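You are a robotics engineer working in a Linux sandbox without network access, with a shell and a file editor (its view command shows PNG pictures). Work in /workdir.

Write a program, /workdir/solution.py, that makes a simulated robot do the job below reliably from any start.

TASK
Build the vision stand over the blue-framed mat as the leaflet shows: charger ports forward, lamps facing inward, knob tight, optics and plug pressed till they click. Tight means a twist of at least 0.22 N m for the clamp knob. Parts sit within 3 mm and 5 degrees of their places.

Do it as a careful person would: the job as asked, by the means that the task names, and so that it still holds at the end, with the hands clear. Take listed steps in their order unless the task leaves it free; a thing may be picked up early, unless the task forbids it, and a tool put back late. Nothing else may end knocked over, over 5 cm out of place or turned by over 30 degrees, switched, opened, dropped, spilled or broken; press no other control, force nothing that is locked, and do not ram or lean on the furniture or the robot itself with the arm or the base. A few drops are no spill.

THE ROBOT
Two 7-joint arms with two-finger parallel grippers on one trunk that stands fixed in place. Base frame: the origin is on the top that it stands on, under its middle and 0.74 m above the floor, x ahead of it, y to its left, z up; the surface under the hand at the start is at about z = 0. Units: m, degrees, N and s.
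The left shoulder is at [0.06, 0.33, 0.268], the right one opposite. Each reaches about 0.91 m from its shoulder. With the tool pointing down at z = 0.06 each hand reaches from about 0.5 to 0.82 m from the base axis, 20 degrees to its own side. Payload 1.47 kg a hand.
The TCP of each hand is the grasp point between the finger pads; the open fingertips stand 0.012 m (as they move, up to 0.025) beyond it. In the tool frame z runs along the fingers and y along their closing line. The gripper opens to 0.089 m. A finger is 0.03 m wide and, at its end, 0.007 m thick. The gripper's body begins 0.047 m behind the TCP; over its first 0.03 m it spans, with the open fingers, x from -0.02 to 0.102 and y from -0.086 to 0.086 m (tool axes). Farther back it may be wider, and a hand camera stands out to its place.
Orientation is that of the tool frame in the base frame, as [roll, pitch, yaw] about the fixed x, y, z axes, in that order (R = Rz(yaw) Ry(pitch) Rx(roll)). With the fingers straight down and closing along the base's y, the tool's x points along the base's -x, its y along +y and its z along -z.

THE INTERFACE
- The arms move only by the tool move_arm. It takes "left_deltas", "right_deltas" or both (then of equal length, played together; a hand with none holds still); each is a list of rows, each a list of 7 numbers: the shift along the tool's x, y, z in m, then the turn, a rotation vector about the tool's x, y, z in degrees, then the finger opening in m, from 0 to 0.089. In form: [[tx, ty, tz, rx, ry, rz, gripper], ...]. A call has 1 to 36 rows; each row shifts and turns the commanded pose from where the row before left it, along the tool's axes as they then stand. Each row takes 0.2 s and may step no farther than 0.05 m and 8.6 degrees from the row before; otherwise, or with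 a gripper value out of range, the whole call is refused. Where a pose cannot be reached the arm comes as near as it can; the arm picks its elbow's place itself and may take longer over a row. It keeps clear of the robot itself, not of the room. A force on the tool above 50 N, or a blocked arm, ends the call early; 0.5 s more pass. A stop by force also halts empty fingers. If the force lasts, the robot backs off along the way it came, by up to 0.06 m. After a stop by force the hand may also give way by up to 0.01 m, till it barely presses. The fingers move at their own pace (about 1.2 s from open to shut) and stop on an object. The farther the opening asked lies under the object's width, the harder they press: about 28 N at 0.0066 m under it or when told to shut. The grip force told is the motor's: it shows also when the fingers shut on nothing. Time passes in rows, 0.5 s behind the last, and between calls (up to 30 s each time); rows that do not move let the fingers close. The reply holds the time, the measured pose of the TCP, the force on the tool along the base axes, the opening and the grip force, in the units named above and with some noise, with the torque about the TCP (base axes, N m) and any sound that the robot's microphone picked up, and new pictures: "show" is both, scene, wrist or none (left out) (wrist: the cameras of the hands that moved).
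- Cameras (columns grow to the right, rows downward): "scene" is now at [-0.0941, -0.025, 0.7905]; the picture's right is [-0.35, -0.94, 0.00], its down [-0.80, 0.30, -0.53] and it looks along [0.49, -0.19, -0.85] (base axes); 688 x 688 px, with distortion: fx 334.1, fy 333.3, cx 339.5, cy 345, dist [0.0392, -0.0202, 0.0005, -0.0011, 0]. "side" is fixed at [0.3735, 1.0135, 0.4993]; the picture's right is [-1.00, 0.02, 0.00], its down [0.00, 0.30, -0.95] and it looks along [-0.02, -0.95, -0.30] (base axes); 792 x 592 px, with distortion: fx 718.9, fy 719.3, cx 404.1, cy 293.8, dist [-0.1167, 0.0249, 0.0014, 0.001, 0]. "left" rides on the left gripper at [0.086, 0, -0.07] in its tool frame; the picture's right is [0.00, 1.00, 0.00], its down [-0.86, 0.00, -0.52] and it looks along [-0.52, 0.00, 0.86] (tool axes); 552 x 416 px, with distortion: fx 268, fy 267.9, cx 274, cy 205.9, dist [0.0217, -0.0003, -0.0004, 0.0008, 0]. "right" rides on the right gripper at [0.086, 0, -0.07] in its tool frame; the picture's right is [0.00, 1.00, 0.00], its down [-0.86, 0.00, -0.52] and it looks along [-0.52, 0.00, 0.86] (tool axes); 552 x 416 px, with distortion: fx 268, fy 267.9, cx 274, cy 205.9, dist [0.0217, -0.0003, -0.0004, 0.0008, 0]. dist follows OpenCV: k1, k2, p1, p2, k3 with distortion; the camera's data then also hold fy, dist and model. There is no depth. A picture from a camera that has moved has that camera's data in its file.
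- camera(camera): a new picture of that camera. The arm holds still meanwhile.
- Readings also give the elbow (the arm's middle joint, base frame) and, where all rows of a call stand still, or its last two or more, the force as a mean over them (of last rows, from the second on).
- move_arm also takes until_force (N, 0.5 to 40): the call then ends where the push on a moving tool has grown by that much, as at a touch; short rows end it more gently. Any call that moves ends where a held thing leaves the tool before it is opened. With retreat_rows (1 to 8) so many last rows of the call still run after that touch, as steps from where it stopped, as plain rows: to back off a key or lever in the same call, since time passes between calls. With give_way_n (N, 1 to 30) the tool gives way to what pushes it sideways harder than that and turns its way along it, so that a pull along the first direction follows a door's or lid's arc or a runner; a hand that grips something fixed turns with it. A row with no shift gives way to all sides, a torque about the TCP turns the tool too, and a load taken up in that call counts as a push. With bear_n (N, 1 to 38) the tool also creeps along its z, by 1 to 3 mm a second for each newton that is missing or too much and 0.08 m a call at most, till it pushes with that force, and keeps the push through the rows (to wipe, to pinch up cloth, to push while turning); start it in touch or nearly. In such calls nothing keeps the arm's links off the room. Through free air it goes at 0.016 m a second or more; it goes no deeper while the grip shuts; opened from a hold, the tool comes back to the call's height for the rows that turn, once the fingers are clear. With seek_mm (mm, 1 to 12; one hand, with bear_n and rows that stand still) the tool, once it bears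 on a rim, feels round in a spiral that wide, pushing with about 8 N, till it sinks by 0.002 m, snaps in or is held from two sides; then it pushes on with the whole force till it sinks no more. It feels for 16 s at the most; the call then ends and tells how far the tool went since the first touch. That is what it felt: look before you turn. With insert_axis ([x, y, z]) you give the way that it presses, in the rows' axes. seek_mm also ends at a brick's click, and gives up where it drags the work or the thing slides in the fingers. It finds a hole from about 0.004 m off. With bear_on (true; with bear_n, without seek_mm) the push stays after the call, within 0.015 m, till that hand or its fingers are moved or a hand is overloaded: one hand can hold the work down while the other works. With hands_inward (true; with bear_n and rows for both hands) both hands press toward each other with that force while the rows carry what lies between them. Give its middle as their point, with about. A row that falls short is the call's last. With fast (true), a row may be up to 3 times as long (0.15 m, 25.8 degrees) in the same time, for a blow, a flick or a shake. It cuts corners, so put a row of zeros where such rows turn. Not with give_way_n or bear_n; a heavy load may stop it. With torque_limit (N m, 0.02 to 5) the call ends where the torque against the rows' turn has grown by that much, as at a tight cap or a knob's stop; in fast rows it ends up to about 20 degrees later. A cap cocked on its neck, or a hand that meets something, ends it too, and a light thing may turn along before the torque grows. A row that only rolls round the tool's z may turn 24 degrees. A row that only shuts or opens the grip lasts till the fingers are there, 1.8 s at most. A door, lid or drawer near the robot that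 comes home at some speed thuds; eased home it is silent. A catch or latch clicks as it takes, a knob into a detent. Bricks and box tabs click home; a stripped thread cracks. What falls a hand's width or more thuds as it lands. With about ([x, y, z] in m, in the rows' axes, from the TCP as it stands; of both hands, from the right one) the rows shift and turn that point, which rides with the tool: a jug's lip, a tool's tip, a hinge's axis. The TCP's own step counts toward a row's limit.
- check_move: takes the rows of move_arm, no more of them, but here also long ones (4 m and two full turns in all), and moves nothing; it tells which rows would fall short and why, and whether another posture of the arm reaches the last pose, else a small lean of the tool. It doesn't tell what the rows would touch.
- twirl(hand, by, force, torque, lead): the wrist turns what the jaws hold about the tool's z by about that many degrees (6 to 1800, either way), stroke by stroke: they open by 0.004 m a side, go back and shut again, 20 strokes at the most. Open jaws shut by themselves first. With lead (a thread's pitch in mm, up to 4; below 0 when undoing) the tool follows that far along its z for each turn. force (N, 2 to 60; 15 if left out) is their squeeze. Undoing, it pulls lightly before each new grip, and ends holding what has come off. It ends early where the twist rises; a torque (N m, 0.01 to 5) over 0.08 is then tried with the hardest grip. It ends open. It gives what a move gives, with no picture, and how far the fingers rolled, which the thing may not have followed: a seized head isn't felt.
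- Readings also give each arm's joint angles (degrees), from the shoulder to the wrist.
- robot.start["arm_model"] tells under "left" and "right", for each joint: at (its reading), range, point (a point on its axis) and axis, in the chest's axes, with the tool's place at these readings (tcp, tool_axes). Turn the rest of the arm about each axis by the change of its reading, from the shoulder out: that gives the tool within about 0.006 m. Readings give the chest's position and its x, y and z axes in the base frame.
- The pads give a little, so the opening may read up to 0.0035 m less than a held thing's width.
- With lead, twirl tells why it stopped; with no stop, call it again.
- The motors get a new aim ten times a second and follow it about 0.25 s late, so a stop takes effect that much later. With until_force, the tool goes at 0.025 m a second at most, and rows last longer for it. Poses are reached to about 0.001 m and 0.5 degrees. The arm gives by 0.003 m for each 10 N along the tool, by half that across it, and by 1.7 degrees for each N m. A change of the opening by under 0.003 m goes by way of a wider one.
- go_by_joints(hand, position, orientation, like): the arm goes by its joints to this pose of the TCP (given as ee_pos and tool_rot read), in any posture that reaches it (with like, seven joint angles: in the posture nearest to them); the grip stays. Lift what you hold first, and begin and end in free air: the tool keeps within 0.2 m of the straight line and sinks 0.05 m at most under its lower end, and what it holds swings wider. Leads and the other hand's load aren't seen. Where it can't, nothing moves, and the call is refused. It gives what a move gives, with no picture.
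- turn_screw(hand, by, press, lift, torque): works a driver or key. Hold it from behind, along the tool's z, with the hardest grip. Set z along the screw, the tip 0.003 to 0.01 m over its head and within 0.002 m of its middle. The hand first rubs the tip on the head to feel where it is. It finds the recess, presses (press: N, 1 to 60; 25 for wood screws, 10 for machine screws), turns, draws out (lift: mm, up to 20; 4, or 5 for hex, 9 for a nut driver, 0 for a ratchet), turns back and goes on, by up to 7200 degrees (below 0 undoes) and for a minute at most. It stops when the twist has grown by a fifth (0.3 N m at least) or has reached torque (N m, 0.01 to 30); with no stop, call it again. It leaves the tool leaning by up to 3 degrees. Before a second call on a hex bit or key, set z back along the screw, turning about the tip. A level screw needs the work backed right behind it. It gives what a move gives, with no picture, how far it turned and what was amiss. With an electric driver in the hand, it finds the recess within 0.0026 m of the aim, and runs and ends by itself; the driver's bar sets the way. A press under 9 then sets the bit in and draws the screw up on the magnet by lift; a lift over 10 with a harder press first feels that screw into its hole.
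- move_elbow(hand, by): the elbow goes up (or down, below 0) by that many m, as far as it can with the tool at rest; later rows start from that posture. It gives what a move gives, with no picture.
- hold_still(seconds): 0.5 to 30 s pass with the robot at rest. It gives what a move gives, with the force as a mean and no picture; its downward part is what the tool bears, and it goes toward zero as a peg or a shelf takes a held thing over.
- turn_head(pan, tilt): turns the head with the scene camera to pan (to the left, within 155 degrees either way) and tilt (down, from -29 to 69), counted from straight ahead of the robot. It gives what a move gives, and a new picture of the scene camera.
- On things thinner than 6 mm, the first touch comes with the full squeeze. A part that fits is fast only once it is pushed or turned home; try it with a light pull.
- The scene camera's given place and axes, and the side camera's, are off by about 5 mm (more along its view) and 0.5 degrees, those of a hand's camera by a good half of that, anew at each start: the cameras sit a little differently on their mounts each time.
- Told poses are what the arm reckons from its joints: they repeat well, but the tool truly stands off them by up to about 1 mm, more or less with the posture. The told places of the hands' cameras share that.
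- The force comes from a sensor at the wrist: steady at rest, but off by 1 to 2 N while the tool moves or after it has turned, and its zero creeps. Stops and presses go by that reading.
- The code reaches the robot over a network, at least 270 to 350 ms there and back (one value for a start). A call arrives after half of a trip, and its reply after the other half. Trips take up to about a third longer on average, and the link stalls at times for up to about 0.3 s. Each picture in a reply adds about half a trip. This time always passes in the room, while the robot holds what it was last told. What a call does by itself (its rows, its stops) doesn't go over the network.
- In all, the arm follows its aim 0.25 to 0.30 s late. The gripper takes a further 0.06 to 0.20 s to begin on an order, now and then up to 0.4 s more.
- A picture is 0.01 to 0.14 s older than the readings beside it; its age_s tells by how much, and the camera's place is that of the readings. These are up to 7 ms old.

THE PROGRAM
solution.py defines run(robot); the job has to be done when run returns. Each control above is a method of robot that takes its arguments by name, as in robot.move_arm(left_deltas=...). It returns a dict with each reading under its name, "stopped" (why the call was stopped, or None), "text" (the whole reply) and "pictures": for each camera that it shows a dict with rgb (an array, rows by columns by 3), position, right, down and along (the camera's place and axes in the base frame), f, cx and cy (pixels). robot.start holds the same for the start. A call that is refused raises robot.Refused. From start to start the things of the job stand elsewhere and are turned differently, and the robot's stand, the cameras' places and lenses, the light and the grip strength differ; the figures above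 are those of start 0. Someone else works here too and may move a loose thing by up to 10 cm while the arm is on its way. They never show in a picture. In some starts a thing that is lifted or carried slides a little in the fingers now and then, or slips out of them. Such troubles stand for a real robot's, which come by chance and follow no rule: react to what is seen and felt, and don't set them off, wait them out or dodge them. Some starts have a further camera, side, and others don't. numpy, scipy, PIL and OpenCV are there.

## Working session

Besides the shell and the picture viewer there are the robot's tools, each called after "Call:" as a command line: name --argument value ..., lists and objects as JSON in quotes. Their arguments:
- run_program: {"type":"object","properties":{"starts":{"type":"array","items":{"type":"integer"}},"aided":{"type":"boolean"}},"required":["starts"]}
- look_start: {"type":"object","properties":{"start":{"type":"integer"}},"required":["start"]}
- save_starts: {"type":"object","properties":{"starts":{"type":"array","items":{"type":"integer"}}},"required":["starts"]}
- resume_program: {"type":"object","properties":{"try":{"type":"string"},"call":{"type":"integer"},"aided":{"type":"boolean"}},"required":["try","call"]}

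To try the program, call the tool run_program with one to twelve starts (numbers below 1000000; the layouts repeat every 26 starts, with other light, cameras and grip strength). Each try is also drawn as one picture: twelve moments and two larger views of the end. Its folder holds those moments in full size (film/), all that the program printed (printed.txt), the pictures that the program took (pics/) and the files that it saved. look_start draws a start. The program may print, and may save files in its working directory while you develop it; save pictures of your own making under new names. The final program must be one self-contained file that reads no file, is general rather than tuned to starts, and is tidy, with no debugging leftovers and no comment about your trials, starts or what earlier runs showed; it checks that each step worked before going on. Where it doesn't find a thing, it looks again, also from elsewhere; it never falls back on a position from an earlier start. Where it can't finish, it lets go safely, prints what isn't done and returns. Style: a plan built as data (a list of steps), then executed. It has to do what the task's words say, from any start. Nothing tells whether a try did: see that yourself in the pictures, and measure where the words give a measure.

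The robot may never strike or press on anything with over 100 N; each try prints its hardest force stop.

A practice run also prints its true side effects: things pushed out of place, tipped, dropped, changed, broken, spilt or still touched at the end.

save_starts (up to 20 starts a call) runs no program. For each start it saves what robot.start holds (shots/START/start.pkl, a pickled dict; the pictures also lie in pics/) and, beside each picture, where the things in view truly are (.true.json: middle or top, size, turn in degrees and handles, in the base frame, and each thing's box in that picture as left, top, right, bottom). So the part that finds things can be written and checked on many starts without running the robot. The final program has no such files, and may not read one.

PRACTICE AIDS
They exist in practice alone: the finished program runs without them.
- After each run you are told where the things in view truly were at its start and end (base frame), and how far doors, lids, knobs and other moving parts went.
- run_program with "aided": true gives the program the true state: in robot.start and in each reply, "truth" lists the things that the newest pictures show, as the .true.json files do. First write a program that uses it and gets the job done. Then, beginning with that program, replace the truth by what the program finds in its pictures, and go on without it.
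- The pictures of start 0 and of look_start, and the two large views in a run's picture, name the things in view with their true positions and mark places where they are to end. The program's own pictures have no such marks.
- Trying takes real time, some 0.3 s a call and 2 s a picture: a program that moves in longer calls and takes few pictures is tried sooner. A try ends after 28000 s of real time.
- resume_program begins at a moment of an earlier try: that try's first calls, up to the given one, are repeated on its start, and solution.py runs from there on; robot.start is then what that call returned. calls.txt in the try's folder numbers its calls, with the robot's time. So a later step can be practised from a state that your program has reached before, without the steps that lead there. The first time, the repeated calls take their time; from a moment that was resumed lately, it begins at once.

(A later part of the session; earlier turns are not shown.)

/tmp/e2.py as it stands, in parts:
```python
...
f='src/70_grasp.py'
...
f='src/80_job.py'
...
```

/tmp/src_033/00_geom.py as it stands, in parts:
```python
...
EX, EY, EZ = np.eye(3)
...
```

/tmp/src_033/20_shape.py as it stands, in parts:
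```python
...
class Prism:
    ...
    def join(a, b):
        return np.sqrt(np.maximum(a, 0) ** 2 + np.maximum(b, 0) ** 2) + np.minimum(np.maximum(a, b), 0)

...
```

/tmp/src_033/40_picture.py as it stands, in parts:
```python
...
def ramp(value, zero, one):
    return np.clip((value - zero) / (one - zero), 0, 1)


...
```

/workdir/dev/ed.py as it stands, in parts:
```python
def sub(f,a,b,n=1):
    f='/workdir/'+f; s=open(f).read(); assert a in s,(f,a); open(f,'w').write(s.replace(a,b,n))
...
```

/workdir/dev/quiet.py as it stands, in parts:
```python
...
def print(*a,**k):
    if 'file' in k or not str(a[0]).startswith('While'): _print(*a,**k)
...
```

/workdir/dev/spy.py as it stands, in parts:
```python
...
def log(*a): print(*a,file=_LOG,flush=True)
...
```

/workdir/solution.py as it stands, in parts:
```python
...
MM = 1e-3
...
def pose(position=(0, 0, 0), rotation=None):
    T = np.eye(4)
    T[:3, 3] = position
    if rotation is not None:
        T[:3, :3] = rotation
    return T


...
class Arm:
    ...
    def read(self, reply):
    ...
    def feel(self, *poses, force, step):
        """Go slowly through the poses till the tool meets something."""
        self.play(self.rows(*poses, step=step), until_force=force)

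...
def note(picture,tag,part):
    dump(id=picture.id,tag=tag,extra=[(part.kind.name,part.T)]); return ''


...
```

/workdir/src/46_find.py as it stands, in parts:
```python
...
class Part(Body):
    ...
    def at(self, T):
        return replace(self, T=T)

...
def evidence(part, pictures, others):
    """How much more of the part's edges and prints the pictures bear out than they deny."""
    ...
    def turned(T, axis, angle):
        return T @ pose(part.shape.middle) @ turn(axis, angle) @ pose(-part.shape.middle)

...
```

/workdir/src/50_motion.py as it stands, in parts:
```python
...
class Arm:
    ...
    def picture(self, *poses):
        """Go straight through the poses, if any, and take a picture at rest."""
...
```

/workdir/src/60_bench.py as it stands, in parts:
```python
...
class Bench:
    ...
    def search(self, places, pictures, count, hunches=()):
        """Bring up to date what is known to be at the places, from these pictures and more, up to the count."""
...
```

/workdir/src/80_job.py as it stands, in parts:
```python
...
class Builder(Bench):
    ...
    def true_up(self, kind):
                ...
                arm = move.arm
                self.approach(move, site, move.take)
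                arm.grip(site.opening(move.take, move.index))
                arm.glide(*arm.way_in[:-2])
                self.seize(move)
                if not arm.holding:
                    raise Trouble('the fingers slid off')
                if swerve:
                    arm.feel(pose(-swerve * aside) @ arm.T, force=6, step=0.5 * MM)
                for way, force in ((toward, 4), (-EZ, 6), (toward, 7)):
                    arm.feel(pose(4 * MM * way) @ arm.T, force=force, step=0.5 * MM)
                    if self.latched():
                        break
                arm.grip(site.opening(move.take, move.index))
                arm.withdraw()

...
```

```bash
cd /workdir && cat > /tmp/pp.py <<'E'
import re,glob,collections
out=collections.defaultdict(list)
for r in sorted(glob.glob('runs/03[0-5]_*')):
    cur=None; prevF=''
    for l in open(r+'/log.txt'):
        if l.startswith('STEP'): cur=l.split()[1]+('' if 'Seat' in l or 'true' in l else '*'); cur='boom' if 'camera arm' in l else cur
        m=re.search(r' F \[([^]]*)\]',l)
        if 'heard' in l and cur in('radio','camera','lens'):
            h=re.search(r'heard: ([a-z]+(, [a-z]+)*)',l).group(1).replace(', ','+')
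            out[cur].append(('seek' if 'seek_mm' in l else 'feel' if 'until_force' in l else 'inch')+':'+h+'('+prevF+')')
        if m: f=m.group(1).split(); prevF='%.1f,%.0f'%(float(f[0]),float(f[2]))
for k,v in out.items(): print(k,' '.join(sorted(v)),'\n')
E
python3 /tmp/pp.py
```

```text
lens inch:pop(-1.1,2) inch:pop(0.0,2) inch:pop(1.5,-1) inch:snap(-0.1,2) inch:snap(-0.1,2) inch:snap(-0.1,2) inch:snap(-0.2,2) inch:snap(-0.2,2) inch:snap(-0.3,2) inch:snap(-0.3,2) inch:snap(-0.3,2) inch:snap(-0.3,2) inch:snap(-0.4,3) inch:snap(-0.5,2) inch:snap(-0.5,2) inch:snap(-0.6,3) inch:snap(-0.6,3) inch:snap(-0.7,2) inch:snap(-0.7,3) inch:snap(-1.6,2) inch:snap(0.0,1) inch:snap(0.0,2) inch:snap(0.0,2) inch:snap(0.1,0) inch:snap(0.1,1) inch:snap(0.1,2) inch:snap(0.1,2) inch:snap(0.1,2) inch:snap(0.7,2) inch:snap(0.8,2) inch:snap(0.8,2) inch:snap(1.5,-1) inch:snap(2.2,2) inch:snap(2.5,2) inch:snap+pop(-0.1,2) inch:snap+pop(0.8,2) 

camera inch:pop(-0.2,2) inch:pop(-0.4,1) inch:pop(-0.7,2) inch:pop(-0.7,2) inch:pop(-1.0,3) inch:pop(0.3,1) inch:pop(0.4,-2) inch:pop(2.1,2) inch:snap(-0.3,0) inch:snap(-0.3,2) inch:snap(-0.3,3) inch:snap(-0.4,2) inch:snap(-0.5,2) inch:snap(-0.7,2) inch:snap(-1.0,2) inch:snap(-1.2,2) inch:snap(-2.0,5) inch:snap(0.0,2) inch:snap(0.0,2) inch:snap(0.0,2) inch:snap(0.0,2) inch:snap(0.0,2) inch:snap(0.2,1) inch:snap(0.3,2) inch:snap(1.2,0) inch:snap(2.0,2) inch:snap(2.2,1) inch:snap+pop(-0.1,1) inch:snap+pop(-0.1,1) inch:snap+pop(-0.1,2) inch:snap+pop(-0.2,2) inch:snap+pop(-0.2,2) inch:snap+pop(-0.5,2) inch:snap+pop(-0.5,3) inch:snap+pop(-0.7,2) inch:snap+pop(-0.8,2) inch:snap+pop(-0.8,3) inch:snap+pop(-0.9,2) inch:snap+pop(-2.0,1) inch:snap+pop(0.2,2) inch:snap+pop(0.3,0) 

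radio feel:pop(-0.3,-0) inch:pop(-1.2,4) inch:pop(-1.2,5) inch:pop(-1.8,5) inch:pop(-2.5,2) inch:pop(-2.6,2) inch:pop(-3.0,8) inch:snap(-0.2,7) inch:snap(-1.1,7) inch:snap(-1.4,7) inch:snap(-1.7,6) inch:snap(-2.0,7) inch:snap(-2.7,7) inch:snap(-4.1,9) inch:snap(0.0,7) inch:snap(0.2,7) inch:snap(0.5,6) seek:pop+snap(-0.2,8) seek:pop+snap(-0.3,9) seek:pop+snap(-0.5,8) seek:pop+snap(-0.6,8) seek:pop+snap(-0.9,9) seek:pop+snap(-1.2,8) seek:pop+snap(-1.4,8) seek:pop+snap(-1.6,8) seek:pop+snap(-1.6,9) seek:pop+snap(-1.7,7) seek:pop+snap(-1.8,8) seek:pop+snap(-1.8,9) seek:pop+snap(-2.2,8) seek:pop+snap(1.2,9) seek:snap(-0.2,9) seek:snap(-0.5,9) seek:snap(-1.1,9) seek:snap(-1.5,9) seek:snap(-1.5,9) seek:snap(-1.6,8) seek:snap(-1.9,8) seek:snap(-2.9,9) seek:snap+pop(-1.1,8) 
```

```bash
cd /workdir && cat > /tmp/e7.py <<'E'
exec(open('dev/ed.py').read())
f='src/80_job.py'
sub(f,"arm.feel(pose(-swerve * aside) @ arm.T, force=6, step=0.5 * MM)","arm.feel(pose(-swerve * (1 + count / 2) * aside) @ arm.T, force=6, step=0.5 * MM)")
E
python3 /tmp/e7.py; cat > fin.sh <<'E'
#!/bin/bash
cd /workdir; cat src/*.py | grep -v "^ *log(" > solution.py; python3 -m py_compile solution.py; wc -l solution.py; awk 'length>120{print FILENAME":"NR": "length}' solution.py; grep -n "log(\|truth\|note(\|memory(" solution.py | grep -v "np.log"; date
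E
chmod +x fin.sh; ./fin.sh; python3 -m pyflakes solution.py; python3 -m pycodestyle --max-line-length=120 solution.py | head; sed -n '/^# -* shapes\|^# -* solids/,$p' /dev/null; cat src/20_shape.py src/45_search.py
```

```text
2566 solution.py
solution.py:717: 122
solution.py:1145: 121
solution.py:1982: 123
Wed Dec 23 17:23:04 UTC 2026
# ---------------------------------------------------------------- shapes

class Prism:
    """An upright prism on a rounded rectangle, given in mm. One without a colour is a hole."""

    def __init__(self, size, bottom, top, colour=None, at=(0, 0), corner=0.0):
        self.half = np.array(size) * MM / 2
        self.bottom, self.top = bottom * MM, top * MM
        self.colour = colour
        self.at = np.array(at) * MM
        self.corner = corner * MM

    def distance(self, x, y, z):
        """Signed distance from the surface, below zero inside."""
        dx = abs(x - self.at[0]) - (self.half[0] - self.corner)
        dy = abs(y - self.at[1]) - (self.half[1] - self.corner)
        side = self.join(dx, dy) - self.corner
        return self.join(side, np.maximum(self.bottom - z, z - self.top))

    def holds(self, points):
        return self.distance(*points.T) < 1e-5

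    @staticmethod
    def join(a, b):
        return np.sqrt(np.maximum(a, 0) ** 2 + np.maximum(b, 0) ** 2) + np.minimum(np.maximum(a, b), 0)

    def corners(self):
        """For each corner, counterclockwise: the middle of its rounding and the normals beside it."""
        normals = [EX, EY, -EX, -EY, EX]
        return [(np.r_[self.at + (a + b)[:2] * (self.half - self.corner), 0], a, b)
                for a, b in itertools.pairwise(normals)]

    def outline(self, spacing):
        """Points round the section at z = 0, and their normals."""
        points, normals, corners = [], [], self.corners()
        for (middle, a, b), (following, _, _) in zip(corners, corners[1:] + corners[:1]):
            arc = spaced(0, np.pi / 2, self.corner * np.pi / 2, spacing)[:, None]
            line = spaced(0, 1, np.linalg.norm(following - middle), spacing)[:, None]
            normals += [a * np.cos(arc) + b * np.sin(arc), b + 0 * line]
            points += [middle + 0 * arc, middle + (following - middle) * line]
        normals = np.vstack(normals)
        return np.vstack(points) + self.corner * normals, normals

    def heights(self, spacing):
        return spaced(self.bottom, self.top, self.top - self.bottom, spacing)

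    def surface(self, spacing):
        """Points on all faces, and their normals."""
        ring, outward = self.outline(spacing)
        grid = np.array(list(itertools.product(*(spaced(-h, h, 2 * h, spacing) for h in self.half))))
        grid = grid + self.at
        cap = np.c_[grid, 0 * grid[:, 0]][self.distance(*grid.T, (self.bottom + self.top) / 2) < 0]
        faces = [(ring + z * EZ, outward) for z in self.heights(spacing)]
        faces += [(cap + self.top * EZ, EZ + 0 * cap), (cap + self.bottom * EZ, -EZ + 0 * cap)]
        return map(np.vstack, zip(*faces))

    def creases(self, spacing):
        """Points on the sharp edges, and the normals of the two faces that meet there."""
        ring, outward = self.outline(spacing)
        side = 1 if self.colour else -1
        edges = [(ring + z * EZ, side * outward, cap + 0 * ring)
                 for z, cap in ((self.top, EZ), (self.bottom, -EZ))]
        if not self.corner:
            up = self.heights(spacing)[:, None] * EZ
            edges += [(middle + up, side * a + 0 * up, side * b + 0 * up)
                      for middle, a, b in self.corners()]
        return map(np.vstack, zip(*edges))

    def flanks(self, eye, spacing):
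        """Points where lines of sight graze the rounded corners, and their normals."""
        found = [(np.zeros((0, 3)), np.zeros((0, 3)))]
        up = self.heights(spacing)[:, None] * EZ
        for middle, a, b in self.corners():
            way = (eye - middle)[:2]
            if np.hypot(*way) > self.corner:
                for side in (1, -1):
                    angle = np.arctan2(way[1], way[0]) + side * np.arccos(self.corner / np.hypot(*way))
                    normal = np.array([np.cos(angle), np.sin(angle), 0])
                    if normal @ a > 0 and normal @ b >= 0:
                        found.append((middle + self.corner * normal + up, normal + 0 * up))
        return map(np.vstack, zip(*found))


def rod(diameter, bottom, top, colour=None, at=(0, 0)):
    return Prism((diameter, diameter), bottom, top, colour, at, diameter / 2)


def spaced(first, last, length, spacing):
    """The middles of the equal pieces, no longer than spacing, that a stretch is cut into."""
    count = int(np.ceil(length / spacing - 1e-6))
    return first + (last - first) * (np.arange(count) + 0.5) / max(count, 1)


class Shape:
    """A body made by adding prisms and cutting holes, in the order given. Prints colour what lies in them."""

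    def __init__(self, *prisms, prints=(), spacing=2.0):
        self.prisms, self.prints = prisms, prints
        self.spacing = spacing * MM
        solid = [p for p in prisms if p.colour]
        self.low = np.min([np.r_[p.at - p.half, p.bottom] for p in solid], 0)
        self.high = np.max([np.r_[p.at + p.half, p.top] for p in solid], 0)
        self.middle = (self.low + self.high) / 2
        self.radius = np.linalg.norm(self.high - self.low) / 2

    def distance(self, points):
        x, y, z = np.ascontiguousarray(np.moveaxis(points, -1, 0))
        nearest = np.inf
        for prism in self.prisms:
            d = prism.distance(x, y, z)
            nearest = np.minimum(nearest, d) if prism.colour else np.maximum(nearest, -d)
        return nearest

    @cached_property
    def skin(self):
        """Points on the outside, their normals and their colours."""
        pieces = []
        for prism in self.prisms:
            points, normals = prism.surface(self.spacing)
            normals = normals if prism.colour else -normals
            bare = ((self.distance(points + 2e-5 * normals) > 0)
                    & (self.distance(points - 2e-5 * normals) < 0))
            pieces.append((points[bare], normals[bare], np.full(bare.sum(), prism.colour or 'any')))
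        points, normals, colours = map(np.concatenate, zip(*pieces))
        for prism in self.prints:
            colours = np.where(prism.holds(points), prism.colour, colours)
        return points, normals, colours

    @cached_property
    def creases(self):
        """Points on the outside edges, the normals of both faces, and the colours."""
        pieces = []
        for prism in self.prisms:
            points, a, b = prism.creases(self.spacing)
            bare = ((self.distance(points + 2e-5 * (a + b)) > 0)
                    | (self.distance(points + 2e-5 * (a - b)) > 0))
            bare &= self.distance(points - 2e-5 * (a + b)) < 0
            pieces.append((points[bare], a[bare], b[bare], np.full(bare.sum(), prism.colour or 'any')))
        return tuple(map(np.concatenate, zip(*pieces)))

    @cached_property
    def cloud(self):
        """Points all over the outside, for clearance checks."""
        return np.r_[thinned(self.skin[0], 4 * MM), thinned(self.creases[0], 3 * MM)]

    def edges(self, eye):
        """The edges seen from a point: points, tangents, which of them bound a face, and the colours."""
        points, a, b, colours = self.creases
        sees_a, sees_b = (np.sum((eye - points) * n, 1) > 0 for n in (a, b))
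        seen = sees_a | sees_b
        pieces = [(points[seen], np.cross(a, b)[seen], (sees_a != sees_b)[seen], colours[seen])]
        for prism in self.prisms:
            if prism.colour and prism.corner and prism.top - prism.bottom > MM:
                points, _ = prism.flanks(eye, self.spacing)
                pieces.append((points, EZ + 0 * points, np.ones(len(points), bool), np.full(len(points), prism.colour)))
        pieces = list(map(np.concatenate, zip(*pieces)))
        seen = ~self.hides(pieces[0], eye)
        return [piece[seen] for piece in pieces]

    def hides(self, points, eye, margin=-0.1 * MM):
        """Which of the points this body, grown by the margin, hides from the eye."""
        way = eye - points + 1e-12
        ends = (np.array([self.low - margin, self.high + margin])[:, None] - points) / way
        first, last = np.maximum(ends.min(0).max(1), 0), np.minimum(ends.max(0).min(1), 1)
        hidden = last > first
        if hidden.any():
            along = first[hidden, None] + (last - first)[hidden, None] * np.linspace(0.1, 1, 20) ** 1.5
            samples = points[hidden, None] + along[..., None] * way[hidden, None]
            hidden[hidden] = self.distance(samples).min(1) < margin
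        return hidden


def thinned(points, cell):
    """One point for each cube of that size."""
    return points[np.unique(np.round(points / cell), axis=0, return_index=True)[1]]


@dataclass(eq=False)
class Body:
    """A shape at a pose."""
    shape: Shape
    T: np.ndarray

    @property
    def middle(self):
        return apply(self.T, self.shape.middle)

    @property
    def cloud(self):
        return apply(self.T, self.shape.cloud)

    def distance(self, points):
        return self.shape.distance(apply(inverse(self.T), points))

    def hides(self, points, eye, margin=-0.1 * MM):
        back = inverse(self.T)
        return self.shape.hides(apply(back, points), apply(back, eye), margin)

    def beside(self, bodies, reach):
        """Those of the other bodies that may come within that reach of this one."""
        return [body for body in bodies
                if body is not self and body.distance(self.middle[None])[0] < self.shape.radius + reach]


# ---------------------------------------------------------------- finding shapes by colour

def directions(count):
    """Unit vectors spread evenly over the sphere."""
    z = 1 - (2 * np.arange(count) + 1) / count
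    angle = np.arange(count) * np.pi * (3 - np.sqrt(5))
    return np.c_[np.sqrt(1 - z * z) * np.cos(angle), np.sqrt(1 - z * z) * np.sin(angle), z]


def fair_picks(colours, count):
    """Indices spread over all points, of which those with a rare colour get more than their share."""
    weights = np.cumsum(np.sum(colours == colours[:, None], 1) ** -0.55)
    return np.searchsorted(weights, (np.arange(count) * 0.618034 + 0.1) % 1 * weights[-1])


class Stencil:
    """Points on a shape that should show its colours, points beside it that should not, and its edges."""
    ways = directions(160)

    def __init__(self, shape):
        picks = fair_picks(shape.skin[2][::3], 90) * 3
        points, normals, colours = (values[picks] for values in shape.skin)
        rim, a, b, rim_colours = (values[fair_picks(shape.creases[3], 30)] for values in shape.creases)
        halo = np.r_[points[::2] + 3.5 * MM * normals[::2], rim + 2.5 * MM * (a + b)]
        halo_colours = np.r_[colours[::2], rim_colours]
        telling = ~np.isin(halo_colours, ('any', 'grey'))
        halo, halo_colours = halo[telling], halo_colours[telling]
        points, normals, colours = (values[colours != 'any'] for values in (points, normals, colours))
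        self.middle, self.rim = points[colours != 'grey'].mean(0), thinned(shape.creases[0], 4 * MM)
        self.points = np.insert(np.r_[points, halo], 3, 1, 1).T.astype(np.float32)
        self.colours = np.array([COLOURS.index(name) for name in np.r_[colours, halo_colours]])
        groups = np.r_[colours, ['halo'] * len(halo)]
        self.groups = (groups[:, None] == np.r_[np.unique(colours), ['halo']]).astype(np.float32)
        self.weights = np.array([np.r_[np.maximum(normals @ way - 0.1, 0) * ~shape.hides(points, 9 * way),
                                       ~shape.hides(halo - way, 9 * way, 1.5 * MM)]
                                 for way in self.ways], np.float32)
        self.edges = np.array([self.outline(shape, way) for way in self.ways], np.float32)

    @staticmethod
    def outline(shape, way):
        """Short pieces of the shape's outline as seen from that way, each as both its ends."""
        points, tangents, bounding, colours = shape.edges(9 * way)
        picks = np.flatnonzero(bounding)[fair_picks(colours[bounding], 44)]
        return np.insert(np.r_[points[picks], (points + MM * tangents)[picks]], 3, 1, 1).T

    @staticmethod
    def lookup(picture, poses, points):
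        """Where the points fall in the picture, as complex numbers and as indices, and whether they show."""
        u, v, depth = np.moveaxis((picture.K @ inverse(picture.T)[:3] @ poses).astype(np.float32) @ points, 1, 0)
        (columns, rows), depth = picture.size, np.maximum(depth, 1e-3)
        u, v = u / depth + 0.5, v / depth + 0.5
        inside = (u > 1) & (u < columns) & (v > 1) & (v < rows)
        index = (v.astype(np.int32) * columns + u.astype(np.int32)) * inside
        return u + 1j * v, index, inside & (picture.open_view.take(index) > 0)

    def match(self, poses, pictures):
        """How well the colours, and how well the edges, match at each of the poses (n, 4, 4), from 0 to 1."""
        middles = poses[:, :3, :3] @ self.middle + poses[:, :3, 3]
        matched, seen, expected = np.zeros((3, len(poses), self.groups.shape[1]))
        edges, edges_seen = 0, 1e-6
        for picture in pictures:
            way = np.einsum('nji,nj->ni', poses[:, :3, :3], picture.eye - middles)
            nearness, way = 1 / np.linalg.norm(way[0]), np.argmax(way @ self.ways.T, 1)
            _, index, shown = self.lookup(picture, poses, self.points)
            weights = self.weights[way] * shown
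            expected = np.maximum(expected, nearness * (self.weights @ self.groups)[way])
            seen += nearness * (weights @ self.groups)
            index = index + self.colours * picture.open_view.size
            matched += nearness / 255 * (weights * picture.colours.take(index) @ self.groups)
            pixels, index, shown = (np.split(values, 2, 1) for values in self.lookup(picture, poses, self.edges[way]))
            along = pixels[1] - pixels[0] + 1e-6
            agreement = ramp((picture.grain.take(index[0]) * along.conj() / along).real, 0.2, 0.85)
            edges += nearness * np.sum(shown[0] * agreement, 1)
            edges_seen += nearness * np.maximum(shown[0].sum(1), 8)
        share = matched / np.maximum(seen, 0.6 * expected + 1e-6)
        say = np.sqrt(expected[:, :-1]) + 1e-6
        inside = (np.sum(say * np.sqrt(share[:, :-1]), 1) / say.sum(1)) ** 2
        return inside * (1 - 0.8 * share[:, -1]), edges / edges_seen

    def scores(self, poses, pictures):
        colours, edges = self.match(poses, pictures)
        return np.sqrt(colours) * (0.1 + edges)

    def standing(self, poses, heights):
        """The poses, raised or lowered till the shape's lowest point is at these heights."""
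        poses = poses.copy()
        poses[..., 2, 3] += heights - self.lowest(poses)
        return poses

    def lowest(self, poses):
        return poses[..., 2, 3] + (poses[..., 2, :3] @ self.rim.T).min(-1)

    def climb(self, poses, pictures, spread, rounds=6, tries=40):
        """Improve each pose by shrinking random steps; the spread is in mm and degrees."""
        random = np.random.default_rng(0)
        spread = np.r_[np.array(spread[:3]) * MM, np.radians(spread[3:])]
        for shrink in 0.7 ** np.arange(rounds):
            steps = random.normal(size=(tries, 6)) * spread * shrink
            steps[0] = 0
            middles = poses[:, :3, :3] @ self.middle + poses[:, :3, 3]
            tried = np.repeat(poses[:, None], tries, 1)
            tried[..., :3, :3] = Rotation.from_rotvec(steps[:, 3:]).as_matrix() @ tried[..., :3, :3]
            tried[..., :3, 3] = middles[:, None] + steps[:, :3] - tried[..., :3, :3] @ self.middle
            tried = self.standing(tried, self.lowest(poses)[:, None] + steps[:, 2])
            scores = self.scores(tried.reshape(-1, 4, 4), pictures).reshape(len(poses), tries)
            poses = tried[np.arange(len(poses)), scores.argmax(1)]
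        return poses, scores.max(1)


stencil_of = cache(Stencil)


def agreement(pictures, colour, heights, places, cell):
    """A grid round the places, and for each of its points the share of the pictures that show the colour there."""
    (x0, y0), (x1, y1) = places[:, :2].min(0) - 0.06, places[:, :2].max(0) + 0.06
    grid = np.moveaxis(np.mgrid[x0:x1:cell, y0:y1:cell, 0:1], 0, -1)[:, :, 0] + np.mean(heights) * EZ
    total = seen = np.zeros(grid.shape[:2], np.float32)
    backward = cv2.WARP_INVERSE_MAP | cv2.INTER_LINEAR
    for picture in pictures:
        depth = ((grid - picture.eye) @ picture.T[:3, 2]).astype(np.float32)
        weight = (depth > 0.05) * ramp(depth, 1.1, 0.3)
        for height in heights:
            onto = picture.K @ inverse(picture.T)[:3] @ [[0, cell, x0], [cell, 0, y0], [0, 0, height], [0, 0, 1]]
            clear, shown = (cv2.warpPerspective(layer, onto, depth.shape[::-1], flags=backward)
                            for layer in (picture.open_view, picture.colours[COLOURS.index(colour)]))
            total, seen = total + weight * (clear * shown), seen + weight * clear
    return grid, total / (255 * (seen + 0.3))


def among(points, places):
    return cKDTree(places[:, :2]).query(points[:, :2])[0] < 0.025


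def find_clutter(pictures, places):
    """Points over the places at which most pictures show a thing of any kind."""
    layers = [agreement(pictures, 'thing', [height], places, 4 * MM) for height in np.arange(4 * MM, 0.05, 5 * MM)]
    points = np.vstack([grid[share > 0.72] for grid, share in layers])
    return points[among(points, places)]


def colour_spots(pictures, colour, heights, pattern, places):
    """Where among the places the pictures agree best on that pattern of points in that colour, at those heights."""
    cell = 3 * MM
    grid, share = agreement(pictures, colour, heights, places, cell)
    blur = 1 + 0.7 * pattern[:, :2].std() / cell
    bins = (np.arange(-int(6 * blur), int(6 * blur) + 2) - 0.5) * cell
    kernel = ndimage.gaussian_filter(np.histogram2d(*pattern[:, :2].T, bins)[0], 0.7)
    kernel -= 0.9 * ndimage.gaussian_filter(kernel, blur)
    spots = cv2.filter2D(share ** 2, -1, kernel / kernel.clip(0).sum())
    peaks = (spots == ndimage.maximum_filter(spots, 5)) & (spots > 0.01)
    peaks = grid[peaks][np.argsort(-spots[peaks])]
    return peaks[among(peaks, places)]


def find_plate(pictures):
    """The base plate, found by its blue frame and coloured rings, or None."""
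    points, _, colours = PLATE.skin
    spots = colour_spots(pictures, 'blue', [DECK], points[colours == 'blue'], lattice((0, -0.7), (0.8, 0.7), 0.03))[:4]
    if not len(spots):
        return None
    poses = np.array([pose(spot) @ turn(EZ, yaw) for spot in spots for yaw in range(0, 360, 15)])
    poses, scores = stencil_of(PLATE).climb(poses, pictures, (12, 12, 0, 0, 0, 8), rounds=8)
    return Body(PLATE, poses[scores.argmax()]) if scores.max() > 0.3 else None
python3.13: No module named pyflakes
python3.13: No module named pycodestyle
```

```bash
cd /workdir && sed -n 1,214p src/40_picture.py; cat > /tmp/unused.py <<'E'
import ast,re,collections
s=open('solution.py').read(); t=ast.parse(s)
words=collections.Counter(re.findall(r'[A-Za-z_]\w*',re.sub(r'""".*?"""|#.*','',s,flags=0)))
names=set()
for n in ast.walk(t):
    if isinstance(n,(ast.FunctionDef,ast.ClassDef)): names.add(n.name)
    elif isinstance(n,ast.Name) and isinstance(n.ctx,ast.Store): names.add(n.id)
    elif isinstance(n,ast.Attribute) and isinstance(n.ctx,ast.Store): names.add(n.attr)
    elif isinstance(n,ast.alias): names.add(n.asname or n.name)
loads=set(n.id for n in ast.walk(t) if isinstance(n,ast.Name) and isinstance(n.ctx,ast.Load))|set(n.attr for n in ast.walk(t) if isinstance(n,ast.Attribute) and isinstance(n.ctx,ast.Load))
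print('unused',sorted(names-loads))
import builtins
print('undefined',sorted(set(n.id for n in ast.walk(t) if isinstance(n,ast.Name))-names-set(dir(builtins))-set(n.arg for n in ast.walk(t) if isinstance(n,ast.arg))))
for f in ast.walk(t):
    if isinstance(f,ast.FunctionDef):
        L=set(n.id for n in ast.walk(f) if isinstance(n,ast.Name) and isinstance(n.ctx,ast.Load))
        S=set(n.id for n in ast.walk(f) if isinstance(n,ast.Name) and isinstance(n.ctx,ast.Store))|set(a.arg for a in f.args.args)
        if S-L-{'_','self'}: print(f.name,S-L-{'_','self'})
E
python3 /tmp/unused.py
```

```text
# ---------------------------------------------------------------- pictures

HUES = {'red': (-12, 7), 'orange': (13, 28), 'brass': (31, 47), 'yellow': (39, 58),
        'green': (105, 145), 'blue': (210, 245), 'purple': (260, 290)}
COLOURS = [*HUES, 'dark', 'white', 'grey', 'line', 'black', 'thing', 'print']
GAMMA, WHITE = 2.2, 65000


def ramp(value, zero, one):
    return np.clip((value - zero) / (one - zero), 0, 1)


def camera_pose(data):
    axes = np.array([data['right'], data['down'], data['along']]).T
    return pose(data['position'], Rotation.from_matrix(axes).as_matrix())


@dataclass(eq=False)
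class Mount:
    """How far a camera truly sits from its told place, in its own axes."""
    error: np.ndarray = field(default_factory=pose)


class Picture:
    """An undistorted picture, with its camera and the pieces of the robot that may block it."""

    def __init__(self, data, mount, spheres=np.zeros((0, 4)), fingers=None):
        self.K = np.array([[data['f'], 0, data['cx']], [0, data.get('fy', data['f']), data['cy']], [0, 0, 1]])
        self.size = data['rgb'].shape[1::-1]
        lookup = cv2.initUndistortRectifyMap(self.K, np.array(data.get('dist', [0] * 5), float), None,
                                             self.K, self.size, cv2.CV_32FC1)
        self.rgb = cv2.remap(np.asarray(data['rgb'], np.uint8), *lookup, cv2.INTER_CUBIC,
                             borderMode=cv2.BORDER_REPLICATE)
        self.told = camera_pose(data)
        self.mount, self.spheres, self.fingers = mount, spheres, fingers

    @property
    def T(self):
        return self.told @ self.mount.error

    @property
    def eye(self):
        return self.T[:3, 3]

    def project(self, points, T=np.eye(4)):
        """Pixels of points that are given in the frame T."""
        seen = apply(inverse(self.T) @ T, points) @ self.K.T
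        return seen[..., :2] / np.maximum(seen[..., 2:], 1e-6)

    def rays(self, pixels):
        return unit(np.insert(pixels, 2, 1.0, -1) @ np.linalg.inv(self.K).T) @ self.T[:3, :3].T

    def within(self, pixels, border=3):
        return np.all((pixels > border) & (pixels < np.array(self.size) - 1 - border), -1)

    def pixel_size(self, point):
        return np.linalg.norm(point - self.eye) / self.K[0, 0]

    @staticmethod
    def sample(image, pixels):
        """The image's values at an array (rows, columns, 2) of pixels."""
        return cv2.remap(image, np.clip(pixels, -9, 9999).astype(np.float32), None, cv2.INTER_LINEAR)

    @cached_property
    def open_view(self):
        """1 where no piece of the robot is in the way, else 0."""
        cell = 4
        pixels = np.stack(np.meshgrid(*(np.arange(0, n, cell) + 1.5 for n in self.size)), -1)
        rays = self.rays(pixels.reshape(-1, 2))
        way, radius = self.spheres[:, :3] - self.eye, self.spheres[:, 3] + 2 * MM
        ahead = rays @ way.T
        blocked = np.any((ahead > 0) & (np.sum(way ** 2, 1) - ahead ** 2 < radius ** 2), 1)
        if self.fingers:
            blocked |= self.fingers.hides(self.eye + 0.2 * rays, self.eye, 1.5 * MM)
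        clear = (~blocked).reshape(pixels.shape[:2]).astype(np.uint8)
        return cv2.resize(clear, None, fx=cell, fy=cell, interpolation=cv2.INTER_NEAREST)

    def shows(self, points, bodies=(), masked=True):
        """Which of the points lie in the picture, hidden neither by the robot nor by the bodies.

        Unless masked, points that lie in front of the fingers count as well.
        """
        pixels = self.project(points)
        seen = self.within(pixels)
        columns, rows = pixels[seen].astype(int).T
        seen[seen] = self.open_view[rows, columns] > 0 if masked else ~self.fingers.hides(points[seen], self.eye, MM)
        for body in bodies:
            if seen.any():
                seen[seen] = ~body.hides(points[seen], self.eye, -0.7 * MM)
        return seen

    def smooth(self):
        return cv2.GaussianBlur(self.rgb.astype(np.float32), (0, 0), 0.7)

    @cached_property
    def light(self):
        """The picture in linear light, in which a blurred edge keeps its place."""
        return cv2.GaussianBlur(WHITE * (self.rgb / np.float32(255)) ** GAMMA, (0, 0), 0.6).astype(np.uint16)

    @cached_property
    def colours(self):
        """For each of COLOURS, how well each pixel matches it, from 0 to 255."""
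        rgb = self.smooth()
        value = rgb.max(2)
        plain = (np.ptp(rgb, axis=2) < 0.2 * value) & (value > 50) & (value < 240) & (self.open_view > 0)
        sample = rgb[plain][::7] if plain.sum() > 500 else np.full((1, 3), 150.0)
        rgb = (rgb / np.median(sample / sample.mean(1, keepdims=True), 0)).astype(np.float32)
        value = rgb.max(2)
        hue = cv2.cvtColor(rgb, cv2.COLOR_RGB2HSV)[..., 0]
        vivid = ramp(np.ptp(rgb, axis=2) / (value + 20), 0.18, 0.34)
        maps = [vivid * ramp(abs(wrap(hue - (a + b) / 2)) - (b - a) / 2, 4, 0) for a, b in HUES.values()]
        usual = cv2.medianBlur(np.where(plain, value, np.median(sample)).clip(1, 255).astype(np.uint8), 101)

        def window(reach):
            return 2 * int(reach * self.K[0, 0] * max(-self.T[2, 2], 0.6) / max(self.eye[2], 0.1)) + 1

        def around(operation, reach):
            return cv2.morphologyEx(value, operation, np.ones((window(reach),) * 2, np.uint8)) + 1

        dark = ramp(value / np.minimum(usual, around(cv2.MORPH_CLOSE, 0.04)), 0.68, 0.5)
        white = ramp(value / np.maximum(usual, around(cv2.MORPH_OPEN, 0.04)), 1.08, 1.22)
        line = ramp(value / around(cv2.MORPH_CLOSE, 0.008), 0.85, 0.7)
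        deep = np.minimum(dark, ramp(value / np.percentile(sample, 25), 0.75, 0.5))
        black = deep * ramp(value / around(cv2.MORPH_CLOSE, 0.015), 0.75, 0.55)
        maps += [(1 - vivid) * share for share in (dark, white, 1 - 0.8 * deep, line, black)]
        green = self.smooth()[..., 1]
        marks = abs(green - cv2.medianBlur(np.uint8(green + 0.5), window(0.009))) / (green + 80)
        return np.array([np.uint8(255 * share) for share in maps + [np.maximum(vivid, black), ramp(marks, 0.008, 0.025)]])

    @cached_property
    def grain(self):
        """Which way the edges run near each pixel, as a complex number at twice their angle."""
        rgb = self.smooth()
        dx, dy = (cv2.Sobel(rgb, cv2.CV_32F, *order) / 4 for order in ((1, 0), (0, 1)))
        squares = np.sum((dy - 1j * dx) ** 2, 2) / (rgb.max(2) + 25) ** 2
        return ndimage.gaussian_filter(squares, 0.9) / (ndimage.gaussian_filter(abs(squares), 0.9) + 0.006)

    def edges_along(self, pixels, normals, reach):
        """Search along each normal in half pixels: how far off the edge at each step is, and its contrast."""
        steps = np.arange(-reach - 1.5, reach + 1.51, 0.5)
        line = pixels[:, None] + steps[:, None] * normals[:, None]
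        left, middle, right = (self.sample(self.light, line + k * (normals @ [[0, 1], [-1, 0]])[:, None]) / WHITE
                               for k in (-1, 0, 1))
        profile = (left + middle + right) / 3
        slope = np.linalg.norm(profile[:, 4:] - profile[:, :-4], axis=2)
        before, here, after = slope[:, :-2], slope[:, 1:-1], slope[:, 2:]
        aligned = ramp(np.linalg.norm(right - left, axis=2)[:, 3:-3] / (here + 1e-6), 0.8, 0.4)
        shown = profile ** (1 / GAMMA)
        contrast = np.linalg.norm(shown[:, 5:-1] - shown[:, 1:-5], axis=2) / (shown[:, 3:-3].max(2) + 0.1)
        bend = np.minimum(before - 2 * here + after, -1e-9)
        return (steps[3:-3] + np.clip(0.25 * (before - after) / bend, -0.25, 0.25),
                contrast * aligned * (here >= before) * (here > after))


# ---------------------------------------------------------------- fitting shapes to edges

class Match:
    """A body's edge points, paired with the nearest edges in one picture."""

    def __init__(self, body, picture, reach, others=(), masked=True):
        points, tangents, bounding, colours = body.shape.edges(apply(inverse(body.T), picture.eye))
        pixels = picture.project(points, body.T)
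        along = picture.project(points + MM * tangents, body.T) - pixels
        seen = picture.shows(apply(body.T, points), others, masked)
        self.picture, self.points, self.bounding, self.colours = picture, points[seen], bounding[seen], colours[seen]
        self.pixels, self.normals = pixels[seen], unit(along[seen]) @ [[0, -1], [1, 0]]
        self.length = np.minimum(np.linalg.norm(along[seen], axis=1) * body.shape.spacing / MM, 4) / 4
        self.length *= np.where(self.bounding, 1, 0.5)
        offsets = contrasts = np.zeros((0, 1))
        if seen.any():
            offsets, contrasts = picture.edges_along(self.pixels, self.normals, reach)
        best = np.arange(len(offsets)), np.argmax(np.sqrt(contrasts) * np.exp(-0.7 * (offsets / reach) ** 2), 1)
        self.offset, self.contrast = offsets[best], contrasts[best]
        self.weights = self.length * ramp(self.contrast, 0.05, 0.35)
        self.strengths = self.length[:, None] * ramp(contrasts, 0.04, 0.4)

    def travel(self, T):
        """By how many pixels each point moves along its normal if the body goes to T."""
        return np.sum((self.picture.project(self.points, T) - self.pixels) * self.normals, 1)

    def misses(self, T):
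        """By how many pixels each point misses its edge if the body stands at T."""
        return self.travel(T) - self.offset


def slopes(function, x):
    first = function(x)
    return first, np.array([(function(x + 1e-5 * way) - first) / 1e-5 for way in np.eye(len(x))]).T


def solve(misses, weights, start, spread, tolerance):
    """Robust least squares, with each unknown drawn toward zero within its spread."""
    x, spread = np.array(start, float), np.array(spread, float)
    first, J = slopes(misses, x)
    change = np.zeros(len(x))
    for _ in range(8):
        w = weights / (1 + ((first + J @ change) / tolerance) ** 2) ** 2
        change = -np.linalg.solve(J.T * w @ J + np.diag(spread ** -2), J.T * w @ first + x / spread ** 2)
    return x + change


def sweep(travel, strengths, spread):
    """The small step, of many that are tried, that lays the points on the strongest edges."""
    _, J = slopes(travel, np.zeros(len(spread)))
    random, best = np.random.default_rng(0), np.zeros((1, len(spread)))
    for scale, blur in ((1, 3), (0.4, 2), (0.15, 1.5)):
        table = ndimage.gaussian_filter1d(np.pad(strengths, ((0, 0), (9, 9))), blur)
        steps = np.r_[best, random.choice(best, 300) + scale * spread * random.normal(size=(300, len(spread)))]
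        columns = np.clip(2 * J @ steps.T + table.shape[1] / 2, 0, table.shape[1] - 1).astype(int)
        scores = np.take_along_axis(table, columns, 1).sum(0) * (1 - 0.02 * np.sum((steps / spread) ** 2, 1))
        best = steps[np.argsort(-scores, kind='stable')[:6]]
    return best[0]


unused ['_', 'run', 'torque']
undefined ['trouble']
```

```bash
cd /workdir && cat fin.sh && ./fin.sh && grep -n "torque" src/30_robot.py src/50_motion.py | head -20; ls src
```

```text
#!/bin/bash
cd /workdir; cat src/*.py | grep -v "^ *log(" > solution.py; python3 -m py_compile solution.py; wc -l solution.py; awk 'length>120{print FILENAME":"NR": "length}' solution.py; grep -n "log(\|truth\|note(\|memory(" solution.py | grep -v "np.log"; date
2566 solution.py
solution.py:717: 122
solution.py:1145: 121
solution.py:1982: 123
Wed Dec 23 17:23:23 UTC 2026
src/50_motion.py:86:        position, angles, self.q, self.force, self.torque = (
src/50_motion.py:88:            for key in ('ee_pos', 'tool_rot', 'joint angles', 'contact_force', 'ft_torque'))
00_geom.py
10_kin.py
20_shape.py
30_robot.py
35_parts.py
36_kit.py
40_picture.py
45_search.py
46_find.py
50_motion.py
60_bench.py
70_grasp.py
80_job.py
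```

```bash
cd /workdir && sed -n 708,720p solution.py; echo ----; sed -n 1138,1150p solution.py; echo ----; sed -n 1975,1985p solution.py; grep -n "agreement" solution.py
```

```text
        dark = ramp(value / np.minimum(usual, around(cv2.MORPH_CLOSE, 0.04)), 0.68, 0.5)
        white = ramp(value / np.maximum(usual, around(cv2.MORPH_OPEN, 0.04)), 1.08, 1.22)
        line = ramp(value / around(cv2.MORPH_CLOSE, 0.008), 0.85, 0.7)
        deep = np.minimum(dark, ramp(value / np.percentile(sample, 25), 0.75, 0.5))
        black = deep * ramp(value / around(cv2.MORPH_CLOSE, 0.015), 0.75, 0.55)
        maps += [(1 - vivid) * share for share in (dark, white, 1 - 0.8 * deep, line, black)]
        green = self.smooth()[..., 1]
        marks = abs(green - cv2.medianBlur(np.uint8(green + 0.5), window(0.009))) / (green + 80)
        return np.array([np.uint8(255 * share) for share in maps + [np.maximum(vivid, black), ramp(marks, 0.008, 0.025)]])

    @cached_property
    def grain(self):
----
        return part.at(turned(part.T, EX, 180))
    if part.kind not in TWO_FACED or not pictures:
        return part
    ways = 2 if np.ptp((part.shape.high - part.shape.low)[:2]) < 5 * MM else 1
    fits = [fit(part.at(turned(part.T, EZ, angle)), pictures, (2, 2, 0.3, 0, 0, 3), others, search=6)
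            for angle in (0, 90)[:ways]]
    options = [(evidence(part.at(turned(turned(T, EZ, half), EX, over)), pictures, others), 90 * quarter + half, over)
               for quarter, T in enumerate(fits) for half in (0, 180)[:2 // part.kind.sides] for over in (0, 180)[:ways]]
    _, angle, over = max(options)
    return part.at(turned(turned(part.T, EZ, angle), EX, over))


def ledges(places, bodies):
----
    """A part where it is to be taken up or set down, with all that is round it."""
    exact, onward = True, 0.0

    def __init__(self, part, bodies, bench, cost=0.0):
        self.part, self.bench, self.cost = part, bench, cost
        self.room, *self.clutter = bench.surroundings
        self.bodies = part.beside(bodies + [Body(KEEP_OUT, arm.foot.T) for arm in bench.arms], 0.2)
        self.lean, self.crowding, self.paths, self.access = map(cache, (self.lean, self.crowding, self.paths, self.access))

    def lean(self, grasp):
        """How hard the tool's lean makes that grasp here."""
917:            agreement = ramp((picture.grain.take(index[0]) * along.conj() / along).real, 0.2, 0.85)
918:            edges += nearness * np.sum(shown[0] * agreement, 1)
958:def agreement(pictures, colour, heights, places, cell):
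981:    layers = [agreement(pictures, 'thing', [height], places, 4 * MM) for height in np.arange(4 * MM, 0.05, 5 * MM)]
989:    grid, share = agreement(pictures, colour, heights, places, cell)
1322:        """The tool's pose, in agreement with the place told for its camera in the last picture."""
```

```bash
cd /workdir && sed -n 80,95p src/50_motion.py; cat dev/ed.py
```

```text
        self.reckoning = pose()
        self.way_in = []
        self.read(robot.start)
        self.waiting = self.bulk()

    def read(self, reply):
        position, angles, self.q, self.force, self.torque = (
            np.array(reply[f'{self.name}_{key}'], float)
            for key in ('ee_pos', 'tool_rot', 'joint angles', 'contact_force', 'ft_torque'))
        self.told = pose(position, Rotation.from_euler('xyz', angles, degrees=True).as_matrix())
        self.width = reply[f'{self.name}_gripper_width']
        if reply.get('heard'):
            self.sounds.append(reply['heard'])
        return reply

    @property
def sub(f,a,b,n=1):
    f='/workdir/'+f; s=open(f).read(); assert a in s,(f,a); open(f,'w').write(s.replace(a,b,n))
def between(f,a,b,new):
    f='/workdir/'+f; s=open(f).read(); i=s.index(a); j=s.index(b,i) if b else len(s); open(f,'w').write(s[:i]+new+s[j:])
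```

```bash
cd /workdir && python3 - <<'E'
exec(open('dev/ed.py').read())
sub('src/50_motion.py',"""        position, angles, self.q, self.force, self.torque = (
            np.array(reply[f'{self.name}_{key}'], float)
            for key in ('ee_pos', 'tool_rot', 'joint angles', 'contact_force', 'ft_torque'))
""","""        position, angles, self.q, self.force = (np.array(reply[f'{self.name}_{key}'], float)
                                                for key in ('ee_pos', 'tool_rot', 'joint angles', 'contact_force'))
""")
sub('src/40_picture.py',"""        return np.array([np.uint8(255 * share) for share in maps + [np.maximum(vivid, black), ramp(marks, 0.008, 0.025)]])
""","""        maps += [np.maximum(vivid, black), ramp(marks, 0.008, 0.025)]
        return np.array([np.uint8(255 * share) for share in maps])
""")
sub('src/46_find.py',"""    options = [(evidence(part.at(turned(turned(T, EZ, half), EX, over)), pictures, others), 90 * quarter + half, over)
               for quarter, T in enumerate(fits) for half in (0, 180)[:2 // part.kind.sides] for over in (0, 180)[:ways]]
""","""    halves, overs = (0, 180)[:2 // part.kind.sides], (0, 180)[:ways]
    options = [(evidence(part.at(turned(turned(T, EZ, half), EX, over)), pictures, others), 90 * quarter + half, over)
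               for quarter, T in enumerate(fits) for half in halves for over in overs]
""")
sub('src/70_grasp.py',"""        self.lean, self.crowding, self.paths, self.access = map(cache, (self.lean, self.crowding, self.paths, self.access))
""","""        self.lean, self.crowding = cache(self.lean), cache(self.crowding)
        self.paths, self.access = cache(self.paths), cache(self.access)
""")
sub('src/45_search.py',"""            agreement = ramp((picture.grain""","""            aligned = ramp((picture.grain""")
sub('src/45_search.py',"""shown[0] * agreement, 1)""","""shown[0] * aligned, 1)""")
E
grep -n "\.torque" src/*.py dev/spy.py; ./fin.sh; python3 /tmp/unused.py
```

```text
2568 solution.py
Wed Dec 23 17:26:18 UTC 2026
unused ['_', 'run']
undefined ['trouble']
```

```bash
cd /workdir && grep -n "trouble" solution.py
```

```text
2497:        """After trouble, put back what the fingers still hold, and get them clear."""
2520:        """If the move runs into trouble, get clear and add it to the failed ones."""
2523:        except Trouble as trouble:
2524:            print(f'While handling the {move.take.kind.name}: {trouble}.')
2526:            failed.append((move.arm, move.start, trouble.weight))
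2538:            except Trouble as trouble:
2539:                print(f'While looking for a way to fit the {step.kind.name}: {trouble}.')
2564:    except (Trouble, robot.Refused) as trouble:
2565:        print(f'Stopping: {trouble}.')
```

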